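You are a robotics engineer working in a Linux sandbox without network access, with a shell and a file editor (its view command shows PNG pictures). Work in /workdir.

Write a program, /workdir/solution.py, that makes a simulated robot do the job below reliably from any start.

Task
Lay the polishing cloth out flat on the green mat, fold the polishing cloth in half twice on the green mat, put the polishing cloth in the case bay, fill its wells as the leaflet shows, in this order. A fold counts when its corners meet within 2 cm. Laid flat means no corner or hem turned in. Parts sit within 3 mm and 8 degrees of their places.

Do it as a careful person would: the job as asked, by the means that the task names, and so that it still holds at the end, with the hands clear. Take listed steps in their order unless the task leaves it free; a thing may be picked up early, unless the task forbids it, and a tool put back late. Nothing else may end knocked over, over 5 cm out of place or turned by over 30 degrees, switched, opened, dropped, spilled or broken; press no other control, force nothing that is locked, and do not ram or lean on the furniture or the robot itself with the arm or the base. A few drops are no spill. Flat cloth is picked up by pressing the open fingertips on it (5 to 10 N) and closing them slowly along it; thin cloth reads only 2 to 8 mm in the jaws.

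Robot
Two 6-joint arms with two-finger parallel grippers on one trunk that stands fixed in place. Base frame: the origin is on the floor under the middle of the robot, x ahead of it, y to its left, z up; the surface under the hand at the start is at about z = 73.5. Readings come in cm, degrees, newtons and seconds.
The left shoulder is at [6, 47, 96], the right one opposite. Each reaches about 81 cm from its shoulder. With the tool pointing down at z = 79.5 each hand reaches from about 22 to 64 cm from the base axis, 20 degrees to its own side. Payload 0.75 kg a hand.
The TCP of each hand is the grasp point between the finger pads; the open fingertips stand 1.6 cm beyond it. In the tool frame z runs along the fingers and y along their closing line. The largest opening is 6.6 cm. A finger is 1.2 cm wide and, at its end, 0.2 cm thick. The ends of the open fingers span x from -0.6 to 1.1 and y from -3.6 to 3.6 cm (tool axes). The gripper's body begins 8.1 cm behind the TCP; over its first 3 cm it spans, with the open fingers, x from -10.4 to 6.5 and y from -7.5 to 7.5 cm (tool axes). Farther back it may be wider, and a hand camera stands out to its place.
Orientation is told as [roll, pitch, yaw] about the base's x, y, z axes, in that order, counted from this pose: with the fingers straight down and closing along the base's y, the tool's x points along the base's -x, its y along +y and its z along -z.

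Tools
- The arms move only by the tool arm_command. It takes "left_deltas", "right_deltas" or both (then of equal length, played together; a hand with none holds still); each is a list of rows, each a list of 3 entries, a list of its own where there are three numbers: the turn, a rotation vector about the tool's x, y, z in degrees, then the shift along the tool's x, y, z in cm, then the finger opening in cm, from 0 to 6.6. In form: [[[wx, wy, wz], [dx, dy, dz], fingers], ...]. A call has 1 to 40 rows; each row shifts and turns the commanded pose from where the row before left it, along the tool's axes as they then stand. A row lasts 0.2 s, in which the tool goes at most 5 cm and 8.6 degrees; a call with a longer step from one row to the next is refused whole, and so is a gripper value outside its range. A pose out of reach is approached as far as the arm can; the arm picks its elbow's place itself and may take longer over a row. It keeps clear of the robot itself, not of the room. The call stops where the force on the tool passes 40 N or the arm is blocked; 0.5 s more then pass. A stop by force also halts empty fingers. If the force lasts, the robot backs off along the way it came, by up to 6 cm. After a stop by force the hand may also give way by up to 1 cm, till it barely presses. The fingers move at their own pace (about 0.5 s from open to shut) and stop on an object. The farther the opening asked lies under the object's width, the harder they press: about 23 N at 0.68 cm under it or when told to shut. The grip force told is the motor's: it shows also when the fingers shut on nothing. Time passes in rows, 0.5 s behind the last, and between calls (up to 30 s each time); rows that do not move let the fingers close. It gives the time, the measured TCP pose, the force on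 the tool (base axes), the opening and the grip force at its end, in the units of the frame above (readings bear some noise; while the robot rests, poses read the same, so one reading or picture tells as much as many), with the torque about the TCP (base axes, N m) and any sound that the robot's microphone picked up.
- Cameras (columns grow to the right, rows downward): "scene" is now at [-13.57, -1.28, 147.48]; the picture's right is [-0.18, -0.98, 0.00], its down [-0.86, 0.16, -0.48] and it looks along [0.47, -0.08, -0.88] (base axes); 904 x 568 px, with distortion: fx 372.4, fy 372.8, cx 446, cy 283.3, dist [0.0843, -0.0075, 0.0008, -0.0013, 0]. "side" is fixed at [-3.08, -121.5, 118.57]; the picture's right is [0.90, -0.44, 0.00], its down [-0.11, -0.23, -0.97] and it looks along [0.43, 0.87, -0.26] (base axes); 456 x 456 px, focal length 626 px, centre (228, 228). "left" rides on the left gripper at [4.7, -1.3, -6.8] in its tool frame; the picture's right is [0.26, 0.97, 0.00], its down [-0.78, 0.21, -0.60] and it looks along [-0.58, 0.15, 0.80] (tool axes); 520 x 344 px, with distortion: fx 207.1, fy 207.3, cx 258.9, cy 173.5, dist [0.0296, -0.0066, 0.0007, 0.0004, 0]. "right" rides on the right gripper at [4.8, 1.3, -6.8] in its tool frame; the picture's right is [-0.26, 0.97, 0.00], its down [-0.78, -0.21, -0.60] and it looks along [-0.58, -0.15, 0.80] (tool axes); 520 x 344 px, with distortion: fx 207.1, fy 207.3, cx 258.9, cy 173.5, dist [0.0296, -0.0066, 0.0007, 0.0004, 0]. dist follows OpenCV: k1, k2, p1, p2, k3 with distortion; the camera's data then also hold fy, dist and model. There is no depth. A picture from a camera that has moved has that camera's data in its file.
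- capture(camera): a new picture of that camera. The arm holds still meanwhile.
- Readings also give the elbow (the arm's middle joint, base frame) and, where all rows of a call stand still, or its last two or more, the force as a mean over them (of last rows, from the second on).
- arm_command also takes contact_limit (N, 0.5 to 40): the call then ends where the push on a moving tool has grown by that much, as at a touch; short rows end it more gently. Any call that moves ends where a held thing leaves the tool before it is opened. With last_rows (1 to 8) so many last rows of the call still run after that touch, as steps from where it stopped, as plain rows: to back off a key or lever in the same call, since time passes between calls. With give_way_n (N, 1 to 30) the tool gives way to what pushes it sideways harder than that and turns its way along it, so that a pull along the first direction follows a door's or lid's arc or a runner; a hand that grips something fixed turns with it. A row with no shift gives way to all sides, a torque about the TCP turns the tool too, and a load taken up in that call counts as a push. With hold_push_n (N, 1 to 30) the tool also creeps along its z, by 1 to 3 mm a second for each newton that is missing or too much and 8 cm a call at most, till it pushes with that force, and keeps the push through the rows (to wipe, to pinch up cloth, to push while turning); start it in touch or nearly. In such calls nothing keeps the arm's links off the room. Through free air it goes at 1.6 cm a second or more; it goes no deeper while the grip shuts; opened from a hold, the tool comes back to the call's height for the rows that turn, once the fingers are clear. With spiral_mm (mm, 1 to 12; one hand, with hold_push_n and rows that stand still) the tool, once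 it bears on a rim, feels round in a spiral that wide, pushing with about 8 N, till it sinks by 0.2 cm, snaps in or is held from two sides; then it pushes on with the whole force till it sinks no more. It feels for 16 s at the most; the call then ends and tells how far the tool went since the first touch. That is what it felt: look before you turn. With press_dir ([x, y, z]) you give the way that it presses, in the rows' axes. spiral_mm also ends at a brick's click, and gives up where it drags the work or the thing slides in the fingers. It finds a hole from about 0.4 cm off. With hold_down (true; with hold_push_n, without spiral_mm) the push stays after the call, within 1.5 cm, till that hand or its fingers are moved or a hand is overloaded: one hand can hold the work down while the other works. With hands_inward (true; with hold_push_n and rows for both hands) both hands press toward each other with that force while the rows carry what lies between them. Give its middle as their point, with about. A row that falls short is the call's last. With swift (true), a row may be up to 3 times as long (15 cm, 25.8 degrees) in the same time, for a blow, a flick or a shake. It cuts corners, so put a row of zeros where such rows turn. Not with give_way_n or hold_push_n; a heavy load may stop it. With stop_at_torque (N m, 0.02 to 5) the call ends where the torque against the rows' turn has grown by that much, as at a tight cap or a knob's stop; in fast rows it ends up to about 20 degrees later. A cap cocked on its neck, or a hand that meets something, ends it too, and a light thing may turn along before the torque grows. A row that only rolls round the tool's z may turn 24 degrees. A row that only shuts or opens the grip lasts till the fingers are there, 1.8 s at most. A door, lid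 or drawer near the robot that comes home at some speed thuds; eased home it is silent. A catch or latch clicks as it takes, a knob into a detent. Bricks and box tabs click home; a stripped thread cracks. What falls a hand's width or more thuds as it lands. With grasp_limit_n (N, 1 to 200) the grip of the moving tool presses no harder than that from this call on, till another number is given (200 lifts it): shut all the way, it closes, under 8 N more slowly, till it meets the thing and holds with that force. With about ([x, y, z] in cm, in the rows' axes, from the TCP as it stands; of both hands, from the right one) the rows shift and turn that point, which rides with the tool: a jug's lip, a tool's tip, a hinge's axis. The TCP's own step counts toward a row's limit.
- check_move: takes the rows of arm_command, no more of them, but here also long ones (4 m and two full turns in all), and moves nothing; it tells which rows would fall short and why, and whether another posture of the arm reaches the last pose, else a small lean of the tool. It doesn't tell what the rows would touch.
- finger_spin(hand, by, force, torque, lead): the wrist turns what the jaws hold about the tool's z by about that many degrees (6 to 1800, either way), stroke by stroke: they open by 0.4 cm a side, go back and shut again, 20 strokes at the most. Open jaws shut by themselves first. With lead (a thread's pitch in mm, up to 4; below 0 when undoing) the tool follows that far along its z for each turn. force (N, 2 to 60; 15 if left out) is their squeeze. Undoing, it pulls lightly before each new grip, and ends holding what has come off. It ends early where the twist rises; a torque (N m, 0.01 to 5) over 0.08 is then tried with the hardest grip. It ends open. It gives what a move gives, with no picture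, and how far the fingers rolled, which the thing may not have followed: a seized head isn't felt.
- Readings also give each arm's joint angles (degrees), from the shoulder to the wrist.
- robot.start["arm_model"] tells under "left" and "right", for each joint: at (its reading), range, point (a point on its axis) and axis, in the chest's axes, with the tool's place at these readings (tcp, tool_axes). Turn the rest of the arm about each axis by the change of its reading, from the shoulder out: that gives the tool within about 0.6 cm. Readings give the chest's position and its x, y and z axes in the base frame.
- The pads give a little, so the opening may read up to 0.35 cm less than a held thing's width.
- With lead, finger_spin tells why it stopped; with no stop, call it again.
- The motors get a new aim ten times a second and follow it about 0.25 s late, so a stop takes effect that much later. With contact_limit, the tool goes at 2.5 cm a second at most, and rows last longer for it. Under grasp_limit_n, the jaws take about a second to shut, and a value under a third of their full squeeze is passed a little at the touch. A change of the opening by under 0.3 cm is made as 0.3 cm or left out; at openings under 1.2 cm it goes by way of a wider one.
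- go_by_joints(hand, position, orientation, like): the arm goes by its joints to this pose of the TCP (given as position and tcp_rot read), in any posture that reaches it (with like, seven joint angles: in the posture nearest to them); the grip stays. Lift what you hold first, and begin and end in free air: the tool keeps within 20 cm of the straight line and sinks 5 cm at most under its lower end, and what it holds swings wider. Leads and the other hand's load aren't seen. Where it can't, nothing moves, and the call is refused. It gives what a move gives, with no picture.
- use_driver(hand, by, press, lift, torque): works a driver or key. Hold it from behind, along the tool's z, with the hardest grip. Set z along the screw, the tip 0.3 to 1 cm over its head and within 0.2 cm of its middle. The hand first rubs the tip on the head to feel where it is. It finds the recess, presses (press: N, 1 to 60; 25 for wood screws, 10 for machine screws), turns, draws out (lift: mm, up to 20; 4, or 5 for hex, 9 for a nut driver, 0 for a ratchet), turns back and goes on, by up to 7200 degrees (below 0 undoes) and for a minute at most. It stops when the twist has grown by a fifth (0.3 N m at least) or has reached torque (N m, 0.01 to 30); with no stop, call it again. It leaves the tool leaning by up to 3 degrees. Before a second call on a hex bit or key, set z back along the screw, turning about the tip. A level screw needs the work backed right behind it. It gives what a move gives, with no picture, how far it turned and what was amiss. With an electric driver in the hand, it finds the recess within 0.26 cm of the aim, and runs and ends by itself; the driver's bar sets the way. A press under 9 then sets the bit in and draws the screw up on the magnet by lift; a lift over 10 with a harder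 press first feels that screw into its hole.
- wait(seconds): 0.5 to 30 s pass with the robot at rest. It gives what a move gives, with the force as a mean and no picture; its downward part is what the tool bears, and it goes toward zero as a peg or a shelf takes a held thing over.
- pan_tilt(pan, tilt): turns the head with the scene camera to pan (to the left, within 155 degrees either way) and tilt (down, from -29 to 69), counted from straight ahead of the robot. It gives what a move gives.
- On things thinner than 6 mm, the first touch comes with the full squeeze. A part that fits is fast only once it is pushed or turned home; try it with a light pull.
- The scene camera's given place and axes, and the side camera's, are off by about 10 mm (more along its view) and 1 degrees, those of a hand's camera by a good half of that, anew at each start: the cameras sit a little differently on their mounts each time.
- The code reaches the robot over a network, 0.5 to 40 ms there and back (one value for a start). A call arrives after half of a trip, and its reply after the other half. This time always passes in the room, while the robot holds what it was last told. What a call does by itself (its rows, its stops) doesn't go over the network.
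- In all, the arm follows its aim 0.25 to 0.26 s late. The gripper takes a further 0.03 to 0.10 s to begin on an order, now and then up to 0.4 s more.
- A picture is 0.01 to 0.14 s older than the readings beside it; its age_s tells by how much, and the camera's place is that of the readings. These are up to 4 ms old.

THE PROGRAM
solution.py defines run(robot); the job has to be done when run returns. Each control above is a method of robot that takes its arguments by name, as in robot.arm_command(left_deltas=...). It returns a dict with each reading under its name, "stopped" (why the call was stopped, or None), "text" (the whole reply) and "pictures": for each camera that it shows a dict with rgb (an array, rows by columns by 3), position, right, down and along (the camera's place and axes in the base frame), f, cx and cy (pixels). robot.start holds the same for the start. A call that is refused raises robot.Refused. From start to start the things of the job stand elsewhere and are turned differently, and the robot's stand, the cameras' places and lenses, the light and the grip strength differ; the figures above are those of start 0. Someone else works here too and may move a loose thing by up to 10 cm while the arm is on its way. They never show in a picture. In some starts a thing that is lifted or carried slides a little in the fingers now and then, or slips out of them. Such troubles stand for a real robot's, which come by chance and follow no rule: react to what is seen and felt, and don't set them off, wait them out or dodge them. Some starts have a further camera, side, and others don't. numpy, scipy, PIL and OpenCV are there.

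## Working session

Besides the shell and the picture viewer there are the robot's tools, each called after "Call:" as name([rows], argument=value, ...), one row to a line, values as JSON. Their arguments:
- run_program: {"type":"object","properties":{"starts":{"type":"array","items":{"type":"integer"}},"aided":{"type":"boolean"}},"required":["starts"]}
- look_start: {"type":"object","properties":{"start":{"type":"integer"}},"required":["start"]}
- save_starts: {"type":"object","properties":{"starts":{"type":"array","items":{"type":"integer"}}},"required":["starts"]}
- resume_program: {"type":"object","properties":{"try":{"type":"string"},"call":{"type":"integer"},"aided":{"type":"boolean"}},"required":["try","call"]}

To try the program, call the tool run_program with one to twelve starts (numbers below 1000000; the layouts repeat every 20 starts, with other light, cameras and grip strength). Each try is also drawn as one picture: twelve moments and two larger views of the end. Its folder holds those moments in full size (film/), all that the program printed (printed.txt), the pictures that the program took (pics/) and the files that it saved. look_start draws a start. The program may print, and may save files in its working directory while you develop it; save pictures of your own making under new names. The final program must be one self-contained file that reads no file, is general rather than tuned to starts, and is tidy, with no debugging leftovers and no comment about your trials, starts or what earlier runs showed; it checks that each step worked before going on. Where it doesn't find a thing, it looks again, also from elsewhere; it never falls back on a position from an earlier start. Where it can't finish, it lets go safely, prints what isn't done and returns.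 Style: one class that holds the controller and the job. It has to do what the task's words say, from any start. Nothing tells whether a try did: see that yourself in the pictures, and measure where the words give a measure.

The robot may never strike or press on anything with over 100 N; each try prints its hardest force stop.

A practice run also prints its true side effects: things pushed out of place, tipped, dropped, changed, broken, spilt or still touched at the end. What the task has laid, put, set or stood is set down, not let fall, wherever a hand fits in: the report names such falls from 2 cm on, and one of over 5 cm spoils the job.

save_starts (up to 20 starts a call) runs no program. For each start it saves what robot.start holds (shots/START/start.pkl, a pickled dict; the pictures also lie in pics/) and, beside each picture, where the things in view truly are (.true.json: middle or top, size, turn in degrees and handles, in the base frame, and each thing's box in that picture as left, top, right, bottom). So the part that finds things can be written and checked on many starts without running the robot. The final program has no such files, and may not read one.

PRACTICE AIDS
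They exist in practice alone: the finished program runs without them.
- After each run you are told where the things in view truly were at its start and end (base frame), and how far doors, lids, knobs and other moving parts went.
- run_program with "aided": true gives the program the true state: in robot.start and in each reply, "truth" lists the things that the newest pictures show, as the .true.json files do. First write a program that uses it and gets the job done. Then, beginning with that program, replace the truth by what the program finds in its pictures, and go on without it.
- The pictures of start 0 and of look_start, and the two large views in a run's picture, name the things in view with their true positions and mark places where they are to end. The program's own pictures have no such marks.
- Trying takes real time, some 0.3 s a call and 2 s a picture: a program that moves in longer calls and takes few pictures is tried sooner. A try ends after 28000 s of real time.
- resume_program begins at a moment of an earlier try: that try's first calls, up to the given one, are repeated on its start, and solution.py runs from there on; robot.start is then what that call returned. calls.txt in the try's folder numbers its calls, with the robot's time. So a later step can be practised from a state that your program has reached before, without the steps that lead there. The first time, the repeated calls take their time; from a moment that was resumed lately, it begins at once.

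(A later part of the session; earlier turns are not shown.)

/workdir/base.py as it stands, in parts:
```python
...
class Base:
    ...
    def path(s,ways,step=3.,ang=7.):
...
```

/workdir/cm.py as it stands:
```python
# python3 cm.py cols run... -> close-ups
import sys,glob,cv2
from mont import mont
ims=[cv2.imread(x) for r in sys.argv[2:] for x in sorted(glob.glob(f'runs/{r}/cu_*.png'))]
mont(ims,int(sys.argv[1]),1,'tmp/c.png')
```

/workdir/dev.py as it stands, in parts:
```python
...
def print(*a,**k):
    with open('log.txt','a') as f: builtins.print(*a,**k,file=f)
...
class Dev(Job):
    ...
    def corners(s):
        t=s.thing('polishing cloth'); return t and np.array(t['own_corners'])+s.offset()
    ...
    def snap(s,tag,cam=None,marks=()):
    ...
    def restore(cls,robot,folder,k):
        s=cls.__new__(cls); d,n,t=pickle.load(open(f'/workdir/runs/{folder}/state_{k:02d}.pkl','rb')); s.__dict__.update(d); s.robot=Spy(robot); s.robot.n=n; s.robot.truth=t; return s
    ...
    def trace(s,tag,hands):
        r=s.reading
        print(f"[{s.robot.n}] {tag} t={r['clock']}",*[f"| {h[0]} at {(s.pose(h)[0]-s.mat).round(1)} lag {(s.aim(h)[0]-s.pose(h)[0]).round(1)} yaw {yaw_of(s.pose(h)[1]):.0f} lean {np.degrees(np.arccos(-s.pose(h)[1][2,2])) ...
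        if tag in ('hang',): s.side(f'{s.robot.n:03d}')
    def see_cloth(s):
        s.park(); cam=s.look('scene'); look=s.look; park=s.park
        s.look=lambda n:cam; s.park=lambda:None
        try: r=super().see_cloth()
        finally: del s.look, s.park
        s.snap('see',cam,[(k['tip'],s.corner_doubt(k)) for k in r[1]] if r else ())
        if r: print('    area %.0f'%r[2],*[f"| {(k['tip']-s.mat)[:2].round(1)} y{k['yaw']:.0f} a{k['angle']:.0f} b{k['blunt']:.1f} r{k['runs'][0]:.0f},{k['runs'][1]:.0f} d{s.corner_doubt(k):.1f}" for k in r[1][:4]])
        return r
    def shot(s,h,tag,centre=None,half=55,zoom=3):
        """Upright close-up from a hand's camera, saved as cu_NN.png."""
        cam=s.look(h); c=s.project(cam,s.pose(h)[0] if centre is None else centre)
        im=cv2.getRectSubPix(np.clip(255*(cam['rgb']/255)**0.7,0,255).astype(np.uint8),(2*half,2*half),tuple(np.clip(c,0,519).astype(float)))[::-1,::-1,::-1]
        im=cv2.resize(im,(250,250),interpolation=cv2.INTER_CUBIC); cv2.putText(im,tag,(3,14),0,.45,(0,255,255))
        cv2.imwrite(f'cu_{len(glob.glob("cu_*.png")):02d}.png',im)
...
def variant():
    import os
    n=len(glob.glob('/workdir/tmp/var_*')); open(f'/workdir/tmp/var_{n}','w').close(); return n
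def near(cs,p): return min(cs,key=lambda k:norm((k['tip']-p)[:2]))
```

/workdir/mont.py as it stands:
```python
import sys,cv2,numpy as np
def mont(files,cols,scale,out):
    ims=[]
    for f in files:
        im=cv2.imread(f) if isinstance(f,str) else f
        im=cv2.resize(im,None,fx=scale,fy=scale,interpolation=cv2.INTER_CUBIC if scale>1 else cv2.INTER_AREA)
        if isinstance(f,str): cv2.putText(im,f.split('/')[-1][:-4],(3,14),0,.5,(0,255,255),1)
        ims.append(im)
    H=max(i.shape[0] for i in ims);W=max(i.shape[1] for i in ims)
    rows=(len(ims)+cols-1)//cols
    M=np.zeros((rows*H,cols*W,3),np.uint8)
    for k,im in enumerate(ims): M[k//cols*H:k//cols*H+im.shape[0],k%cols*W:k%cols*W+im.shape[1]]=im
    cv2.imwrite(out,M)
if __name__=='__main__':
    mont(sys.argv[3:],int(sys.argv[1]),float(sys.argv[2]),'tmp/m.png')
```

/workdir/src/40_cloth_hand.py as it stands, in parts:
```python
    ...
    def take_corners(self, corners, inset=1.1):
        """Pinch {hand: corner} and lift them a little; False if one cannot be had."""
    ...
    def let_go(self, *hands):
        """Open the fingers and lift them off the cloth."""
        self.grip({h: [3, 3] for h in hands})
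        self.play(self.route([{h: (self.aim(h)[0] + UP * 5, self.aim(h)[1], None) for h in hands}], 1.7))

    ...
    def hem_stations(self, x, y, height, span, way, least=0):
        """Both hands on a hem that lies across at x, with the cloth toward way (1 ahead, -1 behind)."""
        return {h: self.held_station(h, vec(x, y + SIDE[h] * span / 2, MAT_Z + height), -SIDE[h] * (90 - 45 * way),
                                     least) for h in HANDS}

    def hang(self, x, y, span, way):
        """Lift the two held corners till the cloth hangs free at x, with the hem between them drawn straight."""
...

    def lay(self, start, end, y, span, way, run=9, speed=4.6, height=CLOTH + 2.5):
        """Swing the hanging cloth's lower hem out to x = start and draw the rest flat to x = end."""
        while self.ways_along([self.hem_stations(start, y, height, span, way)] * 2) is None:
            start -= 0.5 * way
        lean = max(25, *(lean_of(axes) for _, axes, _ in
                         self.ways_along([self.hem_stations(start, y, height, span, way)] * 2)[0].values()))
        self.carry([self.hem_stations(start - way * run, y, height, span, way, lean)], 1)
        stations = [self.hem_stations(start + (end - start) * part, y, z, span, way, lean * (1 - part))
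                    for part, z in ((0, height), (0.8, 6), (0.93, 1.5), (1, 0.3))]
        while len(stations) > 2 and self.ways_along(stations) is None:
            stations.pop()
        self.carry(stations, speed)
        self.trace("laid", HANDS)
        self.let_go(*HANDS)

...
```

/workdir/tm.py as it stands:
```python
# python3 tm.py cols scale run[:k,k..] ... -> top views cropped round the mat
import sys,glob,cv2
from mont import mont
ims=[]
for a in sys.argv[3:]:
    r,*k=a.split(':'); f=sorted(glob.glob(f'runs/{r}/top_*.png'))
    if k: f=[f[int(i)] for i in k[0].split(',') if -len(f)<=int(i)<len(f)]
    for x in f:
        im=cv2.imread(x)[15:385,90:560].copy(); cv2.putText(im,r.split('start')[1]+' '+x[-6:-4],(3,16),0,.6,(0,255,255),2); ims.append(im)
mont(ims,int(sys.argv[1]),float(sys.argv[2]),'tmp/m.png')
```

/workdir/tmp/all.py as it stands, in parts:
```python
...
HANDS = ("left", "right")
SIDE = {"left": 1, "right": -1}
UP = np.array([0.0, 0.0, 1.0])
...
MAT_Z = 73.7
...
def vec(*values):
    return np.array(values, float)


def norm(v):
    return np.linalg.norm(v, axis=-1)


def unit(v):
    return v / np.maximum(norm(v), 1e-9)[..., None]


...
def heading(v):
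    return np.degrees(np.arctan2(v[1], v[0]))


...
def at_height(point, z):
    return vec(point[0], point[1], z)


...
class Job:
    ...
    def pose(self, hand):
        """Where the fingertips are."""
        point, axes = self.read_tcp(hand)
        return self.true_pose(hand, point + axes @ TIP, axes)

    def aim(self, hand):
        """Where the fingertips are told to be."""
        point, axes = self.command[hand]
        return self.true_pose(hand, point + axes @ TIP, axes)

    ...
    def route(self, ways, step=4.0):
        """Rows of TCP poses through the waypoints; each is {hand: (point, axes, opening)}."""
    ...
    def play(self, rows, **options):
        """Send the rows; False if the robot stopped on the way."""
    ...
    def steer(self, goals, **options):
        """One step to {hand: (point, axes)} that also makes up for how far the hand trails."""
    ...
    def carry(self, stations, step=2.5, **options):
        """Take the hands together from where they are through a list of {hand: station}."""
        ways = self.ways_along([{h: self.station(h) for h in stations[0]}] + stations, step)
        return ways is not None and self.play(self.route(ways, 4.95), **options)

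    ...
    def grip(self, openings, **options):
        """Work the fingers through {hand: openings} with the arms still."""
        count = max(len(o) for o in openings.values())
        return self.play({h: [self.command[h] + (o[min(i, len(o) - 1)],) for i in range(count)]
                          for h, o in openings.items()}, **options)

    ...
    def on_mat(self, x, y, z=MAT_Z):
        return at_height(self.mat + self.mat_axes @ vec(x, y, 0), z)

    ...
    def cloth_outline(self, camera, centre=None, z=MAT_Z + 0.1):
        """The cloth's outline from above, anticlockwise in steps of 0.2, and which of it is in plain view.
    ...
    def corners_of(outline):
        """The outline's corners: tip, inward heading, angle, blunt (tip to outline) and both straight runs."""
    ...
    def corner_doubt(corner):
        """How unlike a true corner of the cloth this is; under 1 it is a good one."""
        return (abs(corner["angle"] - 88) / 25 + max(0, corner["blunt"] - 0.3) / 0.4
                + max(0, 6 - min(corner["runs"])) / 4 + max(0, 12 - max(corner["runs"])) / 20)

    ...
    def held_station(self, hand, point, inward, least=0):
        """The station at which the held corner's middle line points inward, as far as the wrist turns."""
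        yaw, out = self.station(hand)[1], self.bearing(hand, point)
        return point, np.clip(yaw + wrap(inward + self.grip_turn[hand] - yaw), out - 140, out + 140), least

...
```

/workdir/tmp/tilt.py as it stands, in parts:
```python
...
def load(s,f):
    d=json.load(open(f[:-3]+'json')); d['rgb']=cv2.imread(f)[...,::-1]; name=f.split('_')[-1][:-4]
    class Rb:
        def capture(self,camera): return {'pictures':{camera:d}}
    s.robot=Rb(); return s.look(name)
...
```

Call:
resume_program(try="015_start0", call=117, aided=true)

```text
start 0: the program ran to its end; ended at 224 s after 38 calls; force stops 0; side effects: none; picture: runs/016_start0/film.png
truly, at the start (base frame, cm): polishing cloth middle [51.6, 38.3, 74.9], its own corners [[55.9, 45.3, 72.0], [48.5, 39.7, 73.6], [42.5, 30.1, 73.6], [62.6, 35.6, 73.6]], 27% lying open; green mat top [51.0, 6.0, 73.7], turned -90.0 degrees; case bay top [56.5, -25.0, 73.9], turned -90.0 degrees; lens spray middle [32.7, -27.9, 77.9], turned 76.0 degrees; dust blower middle [41.3, -27.2, 77.9], turned -83.0 degrees; swab tube middle [33.1, -17.2, 77.3], turned -169.0 degrees; dusting brush middle [42.0, -33.4, 77.1], turned -109.0 degrees; grease pot middle [41.3, -20.6, 75.3], turned 159.0 degrees; colour filter middle [36.6, -38.0, 75.1], turned -121.0 degrees; colour filter middle [49.2, -49.6, 75.1], turned 172.0 degrees; optics care case middle [56.5, -30.0, 74.7], turned -90.0 degrees; narrow copper plate middle [37.0, -49.5, 74.9], turned -90.0 degrees; wide copper plate middle [37.0, -54.5, 74.9], turned -90.0 degrees; plate rest middle [37.0, -58.5, 74.1], turned 0.0 degrees; wide copper plate middle [37.0, -61.3, 74.9], turned -90.0 degrees; lower cell frame middle [47.0, -60.0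, 74.1], turned -90.0 degrees
truly, at the end (base frame, cm): polishing cloth middle [49.2, 5.1, 73.9], its own corners [[33.8, 18.7, 74.4], [35.5, -9.3, 73.8], [64.4, -9.1, 74.2], [62.4, 20.6, 74.2]], 98% lying open; green mat top [51.0, 6.0, 73.7], turned -90.0 degrees; case bay top [56.5, -25.0, 73.9], turned -90.0 degrees; lens spray middle [32.7, -27.9, 77.9], turned 76.0 degrees; dust blower middle [41.3, -27.2, 77.9], turned -83.0 degrees; swab tube middle [33.1, -17.2, 77.3], turned -169.0 degrees; dusting brush middle [42.0, -33.4, 77.1], turned -109.0 degrees; grease pot middle [41.3, -20.6, 75.3], turned 159.0 degrees; colour filter middle [36.6, -38.0, 75.1], turned -121.0 degrees; colour filter middle [49.2, -49.6, 75.1], turned 172.0 degrees; narrow copper plate middle [37.0, -49.5, 74.9], turned -90.0 degrees; wide copper plate middle [37.0, -54.5, 74.9], turned -90.0 degrees; plate rest middle [37.0, -58.5, 74.1], turned 0.0 degrees; wide copper plate middle [37.0, -61.3, 74.9], turned -90.0 degrees; narrow copper plate middle [37.0, -66.7, 74.9], turned -90.0 degrees; lower cell frame middle [47.0, -60.0, 74.1], turned -90.0 degrees
```

```bash
cd /workdir; cut -c1-200 runs/016_start0/log.txt; python3 cm.py 7 016_start0
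```

```text
[119] SNAP 6 see t=166.5 [[-16.9, 13.1, 1.1], [-16.0, -15.3, 0.3], [13.7, -15.1, 0.5], [11.4, 14.6, 0.5]] top 75.2 open 0.96
    area 842 | [ 14.1 -15. ] y137 a88 b0.2 r32,32 d0.0 | [12.1 14.8] y-133 a87 b0.4 r31,32 d0.3 | [-15.6 -15.9] y46 a87 b0.5 r32,32 d0.4 | [-16.   13.7] y-53 a71 b0.4 r32,4 d1.3
[141] up t=188.1 | r at [-15.3 -15.2   0.9] lag [0.1 0.4 1.1] yaw 44 lean 2 F [1.5, 2.6, -6.6] op 0.08 gf 22.4
[[-1.65 28.31  0.12]
 [ 0.35  0.11  0.42]
 [28.65  0.11 -0.38]
 [26.65 29.81 -0.38]]
[143] up t=189.9 | r at [-15.3 -15.3   3.8] lag [0.1 0.6 1.2] yaw 44 lean 2 F [0.0, 0.1, -5.7] op 0.08 gf 22.9
[[-1.89 28.04 -3.14]
 [ 0.31  0.14  0.46]
 [28.71  0.24 -3.34]
 [26.71 29.94 -3.34]]
[[-2.26 27.5  -0.39]
 [-0.56 -0.5  -0.99]
 [28.34 -0.3  -0.59]
 [26.34 29.4  -0.59]]
[[-2.26 27.5  -0.39]
 [-0.56 -0.5  -0.99]
 [28.34 -0.3  -0.59]
 [26.34 29.4  -0.59]]
```

View /workdir/tmp/c.png

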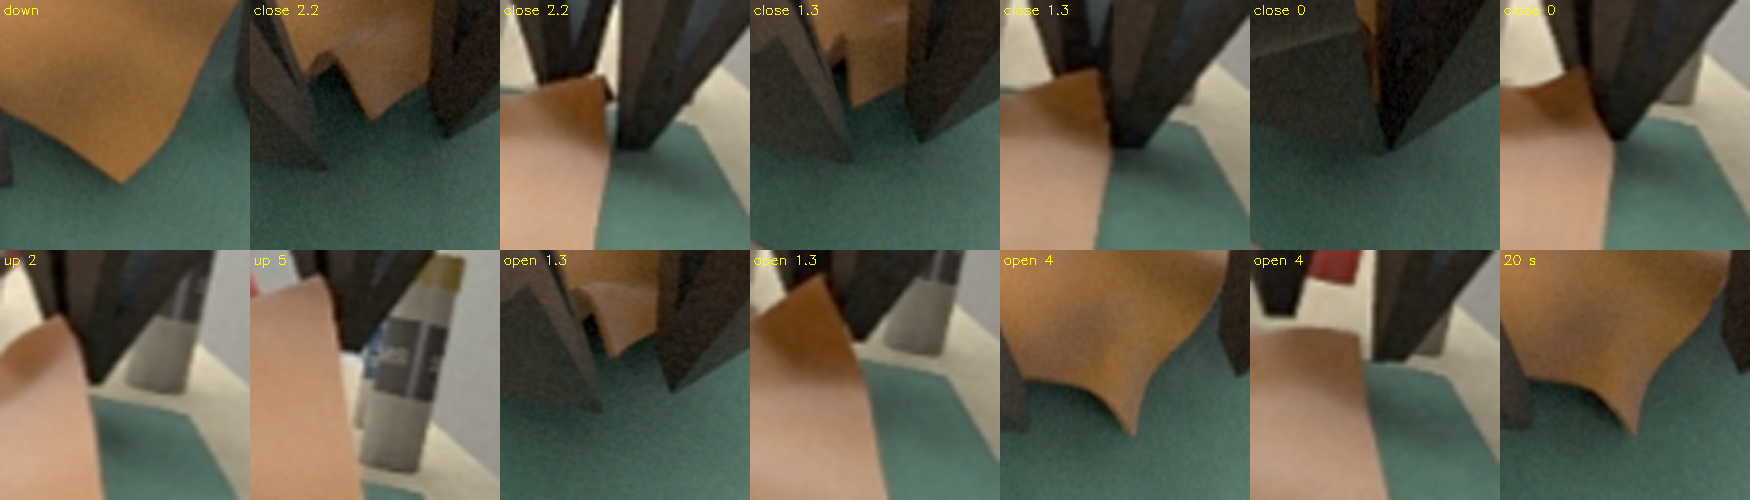

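```bash
cd /workdir; rm -f tmp/var_*; cat > solution.py <<'E'
import sys; sys.path.insert(0,'/workdir')
from dev import *
from dev import print
V=[{'left':(135,1.0,0.3),'right':(135,1.0,0.3)},{'left':(80,1.0,0.3),'right':(80,1.0,0.3)},{'left':(135,2.5,0.3),'right':(45,1.5,0.3)}]
def run(robot):
    s=Dev.restore(robot,'015_start0',7); v=V[variant()]; print(v)
    c=s.corners(); far={'left':c[3],'right':c[2]}
    goal={h:at_height(far[h]+vec(-1,-SIDE[h],0)*v[h][2],MAT_Z+v[h][1]) for h in HANDS}
    s.carry([{h:s.held_station(h,goal[h]+vec(-dx,0,dz),-SIDE[h]*v[h][0]) for h in HANDS} for dx,dz in ((4,6),(0,2))],1.5)
    for i in range(3): s.steer({h:(goal[h]+UP*(2-i)*0.4,s.aim(h)[1]) for h in HANDS})
    s.trace('down',HANDS)
    s.grip({h:[2,4,6,6] for h in HANDS})
    s.play(s.route([{h:(s.aim(h)[0]+UP*3,s.aim(h)[1],None) for h in HANDS}],1.5))
    for h in HANDS: s.shot(h,f'{h} {v[h]}',far[h],60)
    s.see_cloth(); c=s.corners(); print('off',c[0]-c[3],c[1]-c[2])
E
```

```text
(no output)
```

Call:
resume_program(try="015_start0", call=136, aided=true)

```text
start 0: the program ran to its end; ended at 199 s after 10 calls; force stops 0; side effects: none; picture: runs/017_start0/film.png
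truly, at the start (base frame, cm): polishing cloth middle [51.6, 38.3, 74.9], its own corners [[55.9, 45.3, 72.0], [48.5, 39.7, 73.6], [42.5, 30.1, 73.6], [62.6, 35.6, 73.6]], 27% lying open; green mat top [51.0, 6.0, 73.7], turned -90.0 degrees; case bay top [56.5, -25.0, 73.9], turned -90.0 degrees; lens spray middle [32.7, -27.9, 77.9], turned 76.0 degrees; dust blower middle [41.3, -27.2, 77.9], turned -83.0 degrees; swab tube middle [33.1, -17.2, 77.3], turned -169.0 degrees; dusting brush middle [42.0, -33.4, 77.1], turned -109.0 degrees; grease pot middle [41.3, -20.6, 75.3], turned 159.0 degrees; colour filter middle [36.6, -38.0, 75.1], turned -121.0 degrees; colour filter middle [49.2, -49.6, 75.1], turned 172.0 degrees; optics care case middle [56.5, -30.0, 74.7], turned -90.0 degrees; narrow copper plate middle [37.0, -49.5, 74.9], turned -90.0 degrees; wide copper plate middle [37.0, -54.5, 74.9], turned -90.0 degrees; plate rest middle [37.0, -58.5, 74.1], turned 0.0 degrees; wide copper plate middle [37.0, -61.3, 74.9], turned -90.0 degrees; lower cell frame middle [47.0, -60.0, 74.1], turned -90.0 degrees
truly, at the end (base frame, cm): polishing cloth middle [46.2, 6.7, 74.1], its own corners [[49.7, 22.6, 75.2], [51.4, -6.4, 74.6], [53.4, -7.9, 74.2], [49.9, 21.6, 73.9]], 45% lying open; green mat top [51.0, 6.0, 73.7], turned -90.0 degrees; case bay top [56.5, -25.0, 73.9], turned -90.0 degrees; lens spray middle [32.7, -27.9, 77.9], turned 76.0 degrees; dust blower middle [41.3, -27.2, 77.9], turned -83.0 degrees; swab tube middle [33.1, -17.2, 77.3], turned -169.0 degrees; dusting brush middle [42.0, -33.4, 77.1], turned -109.0 degrees; grease pot middle [41.3, -20.6, 75.3], turned 159.0 degrees; colour filter middle [36.6, -38.0, 75.1], turned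 -121.0 degrees; colour filter middle [49.2, -49.6, 75.1], turned 172.0 degrees; narrow copper plate middle [37.0, -49.5, 74.9], turned -90.0 degrees; wide copper plate middle [37.0, -54.5, 74.9], turned -90.0 degrees; plate rest middle [37.0, -58.5, 74.1], turned 0.0 degrees; wide copper plate middle [37.0, -61.3, 74.9], turned -90.0 degrees; narrow copper plate middle [37.0, -66.7, 74.9], turned -90.0 degrees; lower cell frame middle [47.0, -60.0, 74.1], turned -90.0 degrees
```

Call:
resume_program(try="015_start0", call=136, aided=true)

```text
start 0: the program ran to its end; ended at 196 s after 10 calls; force stops 0; side effects: none; picture: runs/018_start0/film.png
truly, at the start (base frame, cm): polishing cloth middle [51.6, 38.3, 74.9], its own corners [[55.9, 45.3, 72.0], [48.5, 39.7, 73.6], [42.5, 30.1, 73.6], [62.6, 35.6, 73.6]], 27% lying open; green mat top [51.0, 6.0, 73.7], turned -90.0 degrees; case bay top [56.5, -25.0, 73.9], turned -90.0 degrees; lens spray middle [32.7, -27.9, 77.9], turned 76.0 degrees; dust blower middle [41.3, -27.2, 77.9], turned -83.0 degrees; swab tube middle [33.1, -17.2, 77.3], turned -169.0 degrees; dusting brush middle [42.0, -33.4, 77.1], turned -109.0 degrees; grease pot middle [41.3, -20.6, 75.3], turned 159.0 degrees; colour filter middle [36.6, -38.0, 75.1], turned -121.0 degrees; colour filter middle [49.2, -49.6, 75.1], turned 172.0 degrees; optics care case middle [56.5, -30.0, 74.7], turned -90.0 degrees; narrow copper plate middle [37.0, -49.5, 74.9], turned -90.0 degrees; wide copper plate middle [37.0, -54.5, 74.9], turned -90.0 degrees; plate rest middle [37.0, -58.5, 74.1], turned 0.0 degrees; wide copper plate middle [37.0, -61.3, 74.9], turned -90.0 degrees; lower cell frame middle [47.0,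 -60.0, 74.1], turned -90.0 degrees
truly, at the end (base frame, cm): polishing cloth middle [47.0, 6.3, 74.1], its own corners [[54.6, 21.6, 74.8], [54.9, -7.0, 75.8], [53.4, -7.9, 74.0], [49.9, 21.6, 73.9]], 53% lying open; green mat top [51.0, 6.0, 73.7], turned -90.0 degrees; case bay top [56.5, -25.0, 73.9], turned -90.0 degrees; lens spray middle [32.7, -27.9, 77.9], turned 76.0 degrees; dust blower middle [41.3, -27.2, 77.9], turned -83.0 degrees; swab tube middle [33.1, -17.2, 77.3], turned -169.0 degrees; dusting brush middle [42.0, -33.4, 77.1], turned -109.0 degrees; grease pot middle [41.3, -20.6, 75.3], turned 159.0 degrees; colour filter middle [36.6, -38.0, 75.1], turned -121.0 degrees; colour filter middle [49.2, -49.6, 75.1], turned 172.0 degrees; narrow copper plate middle [37.0, -49.5, 74.9], turned -90.0 degrees; wide copper plate middle [37.0, -54.5, 74.9], turned -90.0 degrees; plate rest middle [37.0, -58.5, 74.1], turned 0.0 degrees; wide copper plate middle [37.0, -61.3, 74.9], turned -90.0 degrees; narrow copper plate middle [37.0, -66.7, 74.9], turned -90.0 degrees; lower cell frame middle [47.0, -60.0, 74.1], turned -90.0 degrees
```

Call:
resume_program(try="015_start0", call=136, aided=true)

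```text
start 0: the program ran to its end; ended at 199 s after 10 calls; force stops 0; side effects: none; picture: runs/019_start0/film.png
truly, at the start (base frame, cm): polishing cloth middle [51.6, 38.3, 74.9], its own corners [[55.9, 45.3, 72.0], [48.5, 39.7, 73.6], [42.5, 30.1, 73.6], [62.6, 35.6, 73.6]], 27% lying open; green mat top [51.0, 6.0, 73.7], turned -90.0 degrees; case bay top [56.5, -25.0, 73.9], turned -90.0 degrees; lens spray middle [32.7, -27.9, 77.9], turned 76.0 degrees; dust blower middle [41.3, -27.2, 77.9], turned -83.0 degrees; swab tube middle [33.1, -17.2, 77.3], turned -169.0 degrees; dusting brush middle [42.0, -33.4, 77.1], turned -109.0 degrees; grease pot middle [41.3, -20.6, 75.3], turned 159.0 degrees; colour filter middle [36.6, -38.0, 75.1], turned -121.0 degrees; colour filter middle [49.2, -49.6, 75.1], turned 172.0 degrees; optics care case middle [56.5, -30.0, 74.7], turned -90.0 degrees; narrow copper plate middle [37.0, -49.5, 74.9], turned -90.0 degrees; wide copper plate middle [37.0, -54.5, 74.9], turned -90.0 degrees; plate rest middle [37.0, -58.5, 74.1], turned 0.0 degrees; wide copper plate middle [37.0, -61.3, 74.9], turned -90.0 degrees; lower cell frame middle [47.0, -60.0, 74.1], turned -90.0 degrees
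truly, at the end (base frame, cm): polishing cloth middle [47.0, 7.0, 74.1], its own corners [[51.8, 23.3, 75.2], [57.7, -4.1, 75.5], [53.4, -7.9, 74.2], [49.9, 21.6, 74.0]], 53% lying open; green mat top [51.0, 6.0, 73.7], turned -90.0 degrees; case bay top [56.5, -25.0, 73.9], turned -90.0 degrees; lens spray middle [32.7, -27.9, 77.9], turned 76.0 degrees; dust blower middle [41.3, -27.2, 77.9], turned -83.0 degrees; swab tube middle [33.1, -17.2, 77.3], turned -169.0 degrees; dusting brush middle [42.0, -33.4, 77.1], turned -109.0 degrees; grease pot middle [41.3, -20.6, 75.3], turned 159.0 degrees; colour filter middle [36.6, -38.0, 75.1], turned -121.0 degrees; colour filter middle [49.2, -49.6, 75.1], turned 172.0 degrees; narrow copper plate middle [37.0, -49.5, 74.9], turned -90.0 degrees; wide copper plate middle [37.0, -54.5, 74.9], turned -90.0 degrees; plate rest middle [37.0, -58.5, 74.1], turned 0.0 degrees; wide copper plate middle [37.0, -61.3, 74.9], turned -90.0 degrees; narrow copper plate middle [37.0, -66.7, 74.9], turned -90.0 degrees; lower cell frame middle [47.0, -60.0, 74.1], turned -90.0 degrees
```

```bash
cd /workdir; for r in 017 018 019; do grep -v area runs/${r}_start0/log.txt | cut -c1-230; done; python3 cm.py 6 017_start0 018_start0 019_start0; python3 tm.py 3 1.0 017_start0 018_start0 019_start0; python3 -c "
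import cv2,numpy as np
a=cv2.imread('tmp/c.png');b=cv2.imread('tmp/m.png')[90:330];w=max(a.shape[1],b.shape[1])
cv2.imwrite('tmp/c.png',np.vstack([np.pad(x,((0,0),(0,w-x.shape[1]),(0,0))) for x in (a,b)]))"
```

```text
{'left': (135, 1.0, 0.3), 'right': (135, 1.0, 0.3)}
[140] down t=189.2 | l at [-1.1 15.2  1.2] lag [ 0.1  1.3 -0.5] yaw -134 lean 2 F [-9.0, 2.6, 3.3] op 0.19 gf 23.5 | r at [  1.8 -13.5   0.8] lag [ 1.  -1.8 -0.3] yaw 134 lean 10 F [-14.7, -8.8, 2.9] op 0.1 gf 22.5
[146] SNAP 8 see t=198.7 [[-1.3, 16.6, 1.5], [0.4, -12.4, 0.9], [2.4, -13.9, 0.5], [-1.1, 15.6, 0.2]] top 76.1 open 0.45
off [-0.2  1.   1.3] [-2.   1.5  0.4]
{'left': (80, 1.0, 0.3), 'right': (80, 1.0, 0.3)}
[140] down t=189.1 | l at [-1.1 15.3  1.1] lag [-0.2  0.6 -0.5] yaw -80 lean 1 F [-1.0, 0.7, 3.3] op 0.18 gf 23.5 | r at [  1.8 -13.6   0.8] lag [ 0.4 -0.6 -0. ] yaw 80 lean 12 F [-14.4, -11.0, 3.1] op 0.14 gf 22.5
[146] SNAP 8 see t=196.2 [[3.6, 15.6, 1.1], [3.9, -13.0, 2.1], [2.4, -13.9, 0.3], [-1.1, 15.6, 0.2]] top 75.8 open 0.53
off [4.7 0.  0.9] [1.5 0.9 1.8]
{'left': (135, 2.5, 0.3), 'right': (45, 1.5, 0.3)}
[140] down t=189.6 | l at [-1.4 15.2  2.5] lag [ 0.3  1.7 -0.4] yaw -134 lean 2 F [-8.1, 0.3, 2.2] op 0.21 gf 22.6 | r at [  1.9 -13.2   1.4] lag [ 1.5 -2.5 -0.2] yaw 42 lean 11 F [-15.3, -8.0, 3.7] op 0.11 gf 23.0
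[146] SNAP 8 see t=199.1 [[0.8, 17.3, 1.5], [6.7, -10.1, 1.8], [2.4, -13.9, 0.5], [-1.1, 15.6, 0.3]] top 75.5 open 0.53
off [1.9 1.7 1.2] [4.3 3.8 1.3]
```

View /workdir/tmp/c.png

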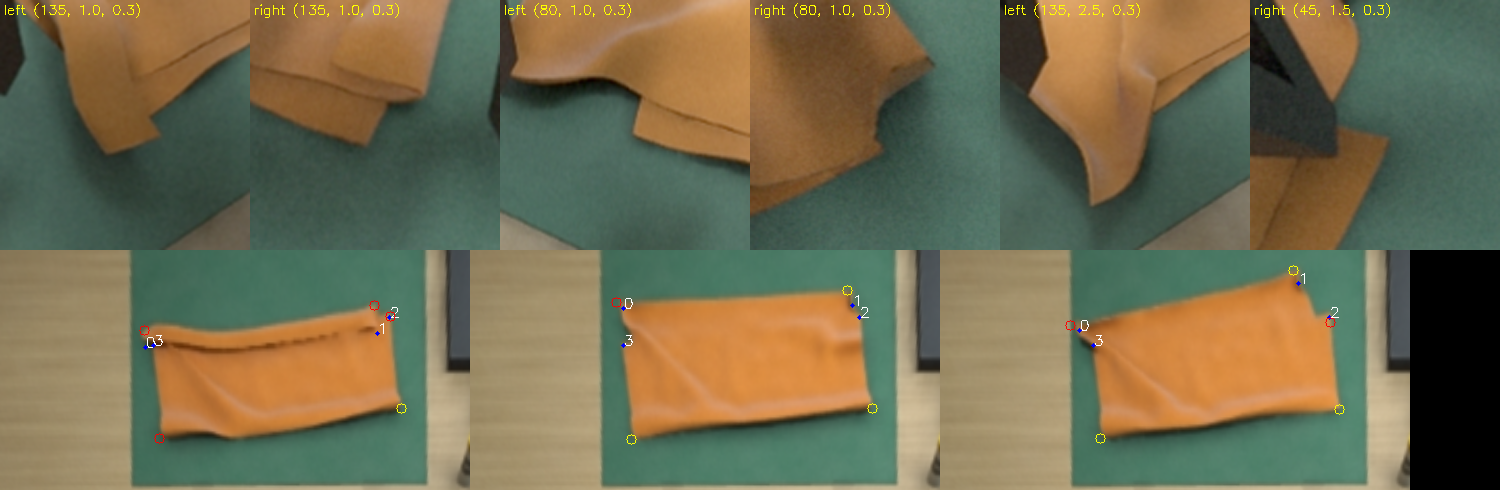

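```bash
cd /workdir; python3 - <<'E'
import re
p='src/40_cloth_hand.py'; t=open(p).read()
t=t.replace('''        self.grip({h: [3, 3] for h in hands})
        self.play(self.route([{h: (self.aim(h)[0] + UP * 5''','''        self.grip({h: [2, 4, 5.5, 5.5] for h in hands})
        self.play(self.route([{h: (self.aim(h)[0] + UP * 5''')
t=t.replace('''    def lay(self''','''    def hand_gap(self):
        return norm(self.pose("left")[0] - self.pose("right")[0])

    def draw_taut(self, x, y, height, span, way):
        """Part the hands till the hem between them holds them back; gives the span that it allows."""
        for span in np.arange(span, span + 9, 0.7):
            self.carry([self.hem_stations(x, y, height, span, way, 25)], 1)
            if span - self.hand_gap() > 1.9:
                break
        return self.hand_gap() - 0.3

    def lay(self''')
open(p,'w').write(t)
E
cat > solution.py <<'E'
import sys; sys.path.insert(0,'/workdir')
from dev import *
from dev import print
def run(robot):
    s=Dev.restore(robot,'015_start0',5)
    y=np.clip(3,s.mat[1]-1.5,s.mat[1]+1.5)
    o,cs,A=s.see_cloth()
    if not s.take_corners({'right':near(cs,s.on_mat(-15,-15)),'left':near(cs,s.on_mat(-15,15))}): return
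    xn=s.mat[0]-16
    s.hang(xn+11,y,26,1)
    span=s.draw_taut(xn+11,y,33,26.7,1); print('span',span); s.snap('hung')
    for run_,x0 in ((11,-1),(0.1,-1),(11,-3)):
        H=lambda x,z,l=25:s.hem_stations(xn+x,y,z,span,1,l)
        s.carry([H(x0+run_,32.5)],1.5); s.robot.wait(seconds=2)
        s.carry([H(x0,32.5),H(x0+23,10,10)],4.6)
        s.trace('half',HANDS); cam=s.snap('half')
        if x0==-1: s.carry([H(x0+15,26),H(x0+11,32.5)],2)
    cs=s.corners_of(s.cloth_outline(cam)); far={h:near(cs,vec(xn,y+SIDE[h]*15,0)) for h in HANDS}
    print(*[f"| {(k['tip']-s.mat)[:2].round(1)} y{k['yaw']:.0f} a{k['angle']:.0f} d{s.corner_doubt(k):.1f}" for k in far.values()])
    mid=(far['left']['tip']+far['right']['tip'])/2; ac=unit(far['left']['tip']-far['right']['tip']); fw=np.cross(ac,UP)
    G=lambda d,z:{h:s.held_station(h,at_height(mid+ac*SIDE[h]*span/2+fw*d,MAT_Z+z),heading(fw)-SIDE[h]*45) for h in HANDS}
    s.carry([G(15,13.5),G(8,11),G(3,6),G(1,2)],1.5)
    for i in range(3): s.steer({h:(G(0.8,1+(2-i)*0.4)[h][0],s.aim(h)[1]) for h in HANDS})
    s.trace('down',HANDS); s.snap('down')
    s.let_go(*HANDS)
    for h in HANDS: s.shot(h,h,far[h]['tip'],50)
    s.see_cloth(); c=s.corners(); print('off',c[0]-c[3],c[1]-c[2])
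E
cat > v.sh <<'E'
# v.sh run topidx : close-ups over top views
python3 tm.py 4 0.8 $1:$2; if ls runs/$1/cu_*.png >/dev/null 2>&1; then python3 cm.py 6 $1; python3 -c "
import cv2,numpy as np
a=cv2.imread('tmp/c.png');b=cv2.imread('tmp/m.png');w=max(a.shape[1],b.shape[1])
cv2.imwrite('tmp/m.png',np.vstack([np.pad(x,((0,0),(0,w-x.shape[1]),(0,0))) for x in (b,a)]))"; fi
E
```

```text
(no output)
```

Call:
resume_program(try="015_start0", call=117, aided=true)

```text
start 0: the program ran to its end; ended at 228 s after 52 calls; force stops 0; side effects: none; picture: runs/020_start0/film.png
truly, at the start (base frame, cm): polishing cloth middle [51.6, 38.3, 74.9], its own corners [[55.9, 45.3, 72.0], [48.5, 39.7, 73.6], [42.5, 30.1, 73.6], [62.6, 35.6, 73.6]], 27% lying open; green mat top [51.0, 6.0, 73.7], turned -90.0 degrees; case bay top [56.5, -25.0, 73.9], turned -90.0 degrees; lens spray middle [32.7, -27.9, 77.9], turned 76.0 degrees; dust blower middle [41.3, -27.2, 77.9], turned -83.0 degrees; swab tube middle [33.1, -17.2, 77.3], turned -169.0 degrees; dusting brush middle [42.0, -33.4, 77.1], turned -109.0 degrees; grease pot middle [41.3, -20.6, 75.3], turned 159.0 degrees; colour filter middle [36.6, -38.0, 75.1], turned -121.0 degrees; colour filter middle [49.2, -49.6, 75.1], turned 172.0 degrees; optics care case middle [56.5, -30.0, 74.7], turned -90.0 degrees; narrow copper plate middle [37.0, -49.5, 74.9], turned -90.0 degrees; wide copper plate middle [37.0, -54.5, 74.9], turned -90.0 degrees; plate rest middle [37.0, -58.5, 74.1], turned 0.0 degrees; wide copper plate middle [37.0, -61.3, 74.9], turned -90.0 degrees; lower cell frame middle [47.0, -60.0, 74.1], turned -90.0 degrees
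truly, at the end (base frame, cm): polishing cloth middle [43.7, 5.9, 74.0], its own corners [[39.5, 20.6, 73.9], [36.0, -7.2, 74.0], [35.0, -8.2, 73.9], [40.4, 20.6, 73.8]], 50% lying open; green mat top [51.0, 6.0, 73.7], turned -90.0 degrees; case bay top [56.5, -25.0, 73.9], turned -90.0 degrees; lens spray middle [32.7, -27.9, 77.9], turned 76.0 degrees; dust blower middle [41.3, -27.2, 77.9], turned -83.0 degrees; swab tube middle [33.1, -17.2, 77.3], turned -169.0 degrees; dusting brush middle [42.0, -33.4, 77.1], turned -109.0 degrees; grease pot middle [41.3, -20.6, 75.3], turned 159.0 degrees; colour filter middle [36.6, -38.0, 75.1], turned -121.0 degrees; colour filter middle [49.2, -49.6, 75.1], turned 172.0 degrees; narrow copper plate middle [37.0, -49.5, 74.9], turned -90.0 degrees; wide copper plate middle [37.0, -54.5, 74.9], turned -90.0 degrees; plate rest middle [37.0, -58.5, 74.1], turned 0.0 degrees; wide copper plate middle [37.0, -61.3, 74.9], turned -90.0 degrees; narrow copper plate middle [37.0, -66.7, 74.9], turned -90.0 degrees; lower cell frame middle [47.0, -60.0, 74.1], turned -90.0 degrees
```

```bash
cd /workdir; tail -n +3 runs/020_start0/log.txt | cut -c1-230; sh v.sh 020_start0 2,3,4,6
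```

```text
[133] pinch t=180.3 | r at [-15.5 -15.1   0.9] lag [0.3 0.3 1.1] yaw 45 lean 1 F [1.8, 2.5, -5.3] op 0.13 gf 23.4 | l at [-15.5  12.1   1.4] lag [ 0.1 -0.2  0.6] yaw -45 lean 1 F [1.3, -1.9, -6.1] op 0.19 gf 23.0
[135] hang t=184.6 | l at [-5.2 11.3 31.8] lag [0.3 0.2 1.2] yaw -45 lean 24 F [0.1, -0.4, -5.8] op 0.19 gf 22.7 | r at [ -5.2 -14.1  32. ] lag [ 0.2 -0.2  1. ] yaw 45 lean 24 F [-4.4, -3.2, -6.0] op 0.13 gf 23.2
span 28.653013045651512
[144] SNAP 7 hung t=189.8 [[-5.5, 13.4, 32.2], [-5.3, -15.6, 32.0], [-3.5, -13.7, 5.0], [-2.8, 15.7, 8.5]] top 107.8 open 0.1
[147] half t=195.9 | l at [ 5.7 12.7 10.1] lag [ 0.3  0.2 -0.1] yaw -45 lean 10 F [-13.8, 6.2, 0.6] op 0.19 gf 23.2 | r at [  5.8 -15.8   9.9] lag [0.2 0.  0.1] yaw 45 lean 17 F [-16.2, -11.7, 0.7] op 0.11 gf 22.5
[148] SNAP 8 half t=195.9 [[5.6, 13.0, 10.1], [6.0, -15.2, 9.8], [-14.1, -14.3, 0.4], [-8.8, 14.6, 0.1]] top 85.3 open 0.7
[152] half t=206.0 | l at [ 5.6 12.6 10. ] lag [0.4 0.3 0. ] yaw -45 lean 10 F [-14.3, 7.2, -0.7] op 0.19 gf 23.7 | r at [  5.9 -15.9   9.9] lag [0.2 0.2 0.1] yaw 45 lean 17 F [-16.1, -11.7, -0.6] op 0.11 gf 23.1
[153] SNAP 9 half t=206.0 [[5.5, 12.9, 10.0], [6.1, -15.3, 9.8], [-14.4, -14.2, 0.4], [-7.9, 14.2, 0.1]] top 85.3 open 0.69
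[157] half t=215.3 | l at [ 3.5 12.8 10.1] lag [ 0.5  0.1 -0.1] yaw -45 lean 10 F [-12.7, 6.0, -0.8] op 0.19 gf 23.4 | r at [  3.8 -15.8   9.9] lag [0.3 0.1 0.1] yaw 45 lean 13 F [-13.7, -11.8, 0.0] op 0.1 gf 23.3
[158] SNAP 10 half t=215.3 [[3.5, 13.1, 10.1], [4.0, -15.2, 9.9], [-16.1, -14.1, 0.4], [-10.6, 14.6, 0.1]] top 85.4 open 0.7
| [-10.4  15. ] y-73 a88 d0.9 | [-15.5 -14.4] y45 a95 d0.3
[162] down t=221.8 | l at [-9.9 14.3  0.9] lag [ 0.2  0.2 -0.3] yaw -55 lean 3 F [-9.0, 6.0, 2.6] op 0.19 gf 23.0 | r at [-15.  -13.7   0.9] lag [ 0.1 -0.1 -0.2] yaw 34 lean 2 F [-7.3, -8.8, 3.2] op 0.1 gf 23.1
[163] SNAP 11 down t=221.8 [[-9.8, 15.0, 1.2], [-14.7, -13.7, 0.9], [-16.0, -14.2, 0.4], [-10.6, 14.6, 0.1]] top 76.3 open 0.5
[169] SNAP 12 see t=228.4 [[-11.5, 14.6, 0.2], [-15.0, -13.2, 0.3], [-16.0, -14.2, 0.2], [-10.6, 14.6, 0.1]] top 75.6 open 0.5
    area 439 | [-15.6 -14.4] y44 a94 b0.2 r16,23 d0.2 | [ -0.8 -15.6] y130 a86 b0.5 r32,17 d0.5 | [ 1.1 14.5] y-136 a92 b0.4 r14,30 d0.5 | [-10.6  15.3] y-68 a87 b0.4 r15,4 d0.7
off [-0.9  0.   0.1] [1.  1.  0.1]
```

View /workdir/tmp/m.png

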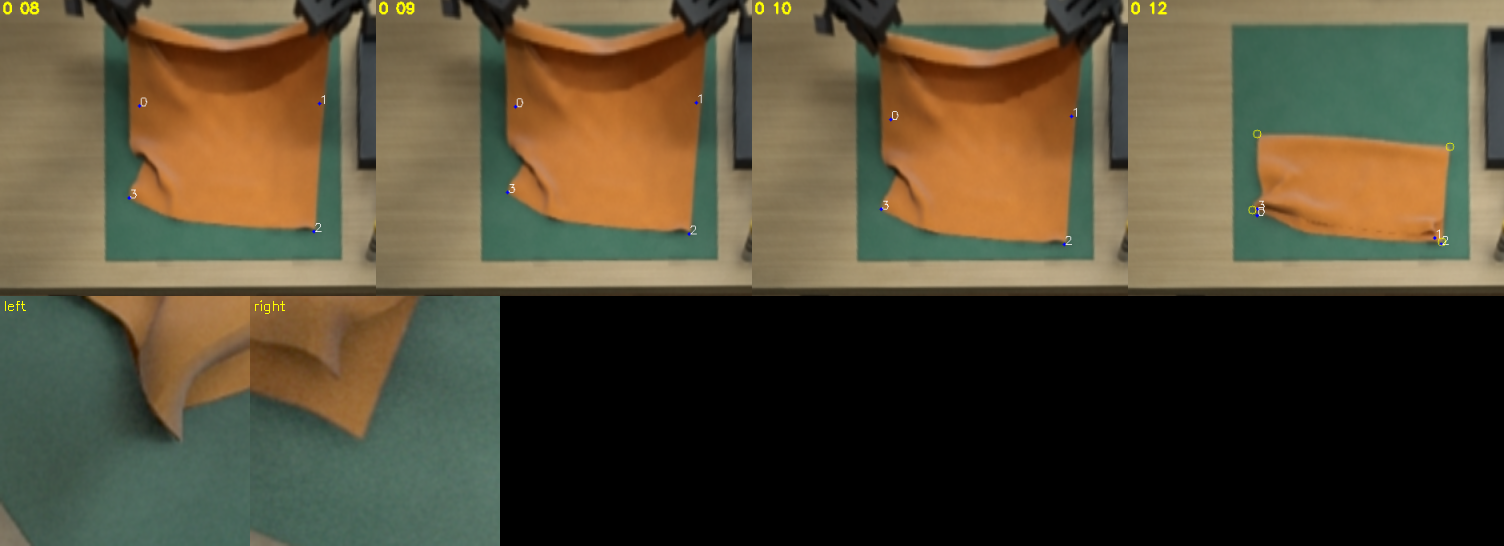

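```bash
cd /workdir; ls runs/020_start0/pics | tail -22 | tr '\n' ' '; python3 - <<'E'
import cv2,pickle,numpy as np
from mont import mont
a=cv2.imread('runs/020_start0/side_135.png')[90:400,60:370]
d=pickle.load(open('runs/020_start0/snap_07.pkl','rb')); b=d[1]['rgb'][...,::-1][70:380,290:600]
d=pickle.load(open('runs/020_start0/snap_08.pkl','rb')); c=d[1]['rgb'][...,::-1][130:380,320:570]
mont([cv2.resize(np.ascontiguousarray(x),(500,500),interpolation=cv2.INTER_CUBIC) for x in (a,b,c)],3,1,'tmp/m.png')
E
```

```text
148_right.json 148_right.png 149_left.json 149_left.png 164_side.json 164_side.png 173_scene.json 173_scene.png 177_scene.json 177_scene.png 182_scene.json 182_scene.png 187_scene.json 187_scene.png 192_scene.json 192_scene.png 195_left.json 195_left.png 196_right.json 196_right.png 198_scene.json 198_scene.png 
```

View /workdir/tmp/m.png

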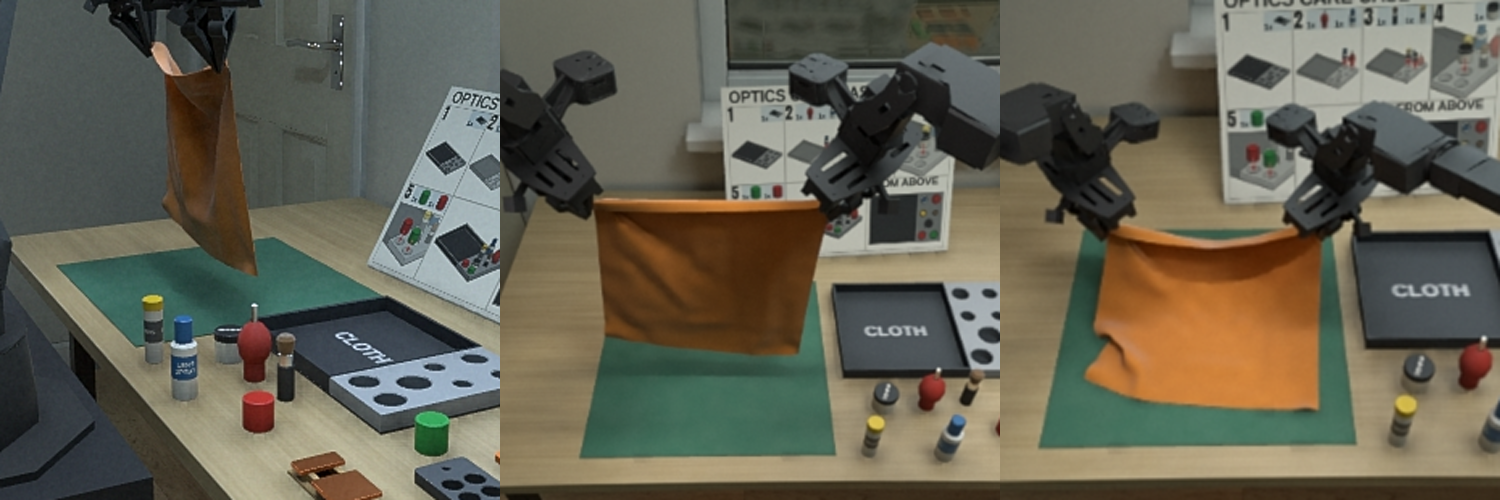

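```bash
cd /workdir; cat > solution.py <<'E'
import sys; sys.path.insert(0,'/workdir')
from dev import *
from dev import print
def fmt(s,ks): return ' '.join(f"| {(k['tip']-s.mat)[:2].round(1)} y{k['yaw']:.0f} a{k['angle']:.0f} d{s.corner_doubt(k):.1f}" for k in ks)
def run(robot):
    s=Dev.restore(robot,'015_start0',7)
    c=s.corners(); far={'left':c[3],'right':c[2]}
    mid=(c[3]+c[2])/2; ac=unit(at_height(c[3]-c[2],0)); fw=np.cross(ac,UP)
    G=lambda d,z,span,way:{h:s.held_station(h,at_height(mid+ac*SIDE[h]*span/2+fw*d,MAT_Z+z),heading(fw)-SIDE[h]*(90-45*way)) for h in HANDS}
    s.carry([G(-4,9,27,1),G(2,4,27.3,1),G(3,2.5,27.3,1)],1.5)
    s.trace('over',HANDS)
    s.let_go(*HANDS)
    o,cs,A=s.see_cloth()
    if not s.take_corners({h:near(cs,far[h]+fw*7) for h in HANDS}): return
    g=s.hand_gap(); print('gap',g)
    s.carry([G(2,8,g,-1),G(-7,15,g,-1),G(-15,17,g,-1),G(-17,13,g,-1)],1.5)
    for span in np.arange(g,g+6,0.7):
        s.carry([G(-17,13,span,-1)],1)
        if span-s.hand_gap()>1.9: break
    span=s.hand_gap()-0.4; print('span',span)
    s.carry([G(-17,13,span,-1)],1)
    cam=s.snap('back'); cs=s.corners_of(s.cloth_outline(cam)); print(fmt(s,[near(cs,far[h]) for h in HANDS]))
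    c=s.corners(); mid=(c[3]+c[2])/2; ac=unit(at_height(c[3]-c[2],0)); fw=np.cross(ac,UP)
    s.carry([G(-12,11,span,-1),G(-7,6,span,-1),G(-4,2.5,span,-1),G(-2,1.4,span,-1)],1.5)
    for i in range(3): s.steer({h:(G(-0.7-(2-i)*0.4,1,span,-1)[h][0],s.aim(h)[1]) for h in HANDS})
    s.trace('down',HANDS); s.snap('down')
    s.let_go(*HANDS)
    for h in HANDS: s.shot(h,h,far[h],50)
    s.see_cloth(); c=s.corners(); print('off',c[0]-c[3],c[1]-c[2])
E
```

```text
(no output)
```

Call:
resume_program(try="015_start0", call=136, aided=true)

```text
start 0: the program ran to its end; ended at 226 s after 35 calls; force stops 0; side effects: cc cloth is still touched; picture: runs/021_start0/film.png
truly, at the start (base frame, cm): polishing cloth middle [51.6, 38.3, 74.9], its own corners [[55.9, 45.3, 72.0], [48.5, 39.7, 73.6], [42.5, 30.1, 73.6], [62.6, 35.6, 73.6]], 27% lying open; green mat top [51.0, 6.0, 73.7], turned -90.0 degrees; case bay top [56.5, -25.0, 73.9], turned -90.0 degrees; lens spray middle [32.7, -27.9, 77.9], turned 76.0 degrees; dust blower middle [41.3, -27.2, 77.9], turned -83.0 degrees; swab tube middle [33.1, -17.2, 77.3], turned -169.0 degrees; dusting brush middle [42.0, -33.4, 77.1], turned -109.0 degrees; grease pot middle [41.3, -20.6, 75.3], turned 159.0 degrees; colour filter middle [36.6, -38.0, 75.1], turned -121.0 degrees; colour filter middle [49.2, -49.6, 75.1], turned 172.0 degrees; optics care case middle [56.5, -30.0, 74.7], turned -90.0 degrees; narrow copper plate middle [37.0, -49.5, 74.9], turned -90.0 degrees; wide copper plate middle [37.0, -54.5, 74.9], turned -90.0 degrees; plate rest middle [37.0, -58.5, 74.1], turned 0.0 degrees; wide copper plate middle [37.0, -61.3, 74.9], turned -90.0 degrees; lower cell frame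 middle [47.0, -60.0, 74.1], turned -90.0 degrees
truly, at the end (base frame, cm): polishing cloth middle [49.7, 6.4, 74.1], its own corners [[58.3, 21.8, 75.7], [59.2, -5.4, 75.7], [53.4, -7.9, 74.0], [49.9, 21.6, 73.9]], 60% lying open; green mat top [51.0, 6.0, 73.7], turned -90.0 degrees; case bay top [56.5, -25.0, 73.9], turned -90.0 degrees; lens spray middle [32.7, -27.9, 77.9], turned 76.0 degrees; dust blower middle [41.3, -27.2, 77.9], turned -83.0 degrees; swab tube middle [33.1, -17.2, 77.3], turned -169.0 degrees; dusting brush middle [42.0, -33.4, 77.1], turned -109.0 degrees; grease pot middle [41.3, -20.6, 75.3], turned 159.0 degrees; colour filter middle [36.6, -38.0, 75.1], turned -121.0 degrees; colour filter middle [49.2, -49.6, 75.1], turned 172.0 degrees; leaflet middle [85.7, -16.8, 86.8], turned -86.0 degrees; optics care case middle [56.5, -30.0, 74.7], turned -90.0 degrees
```

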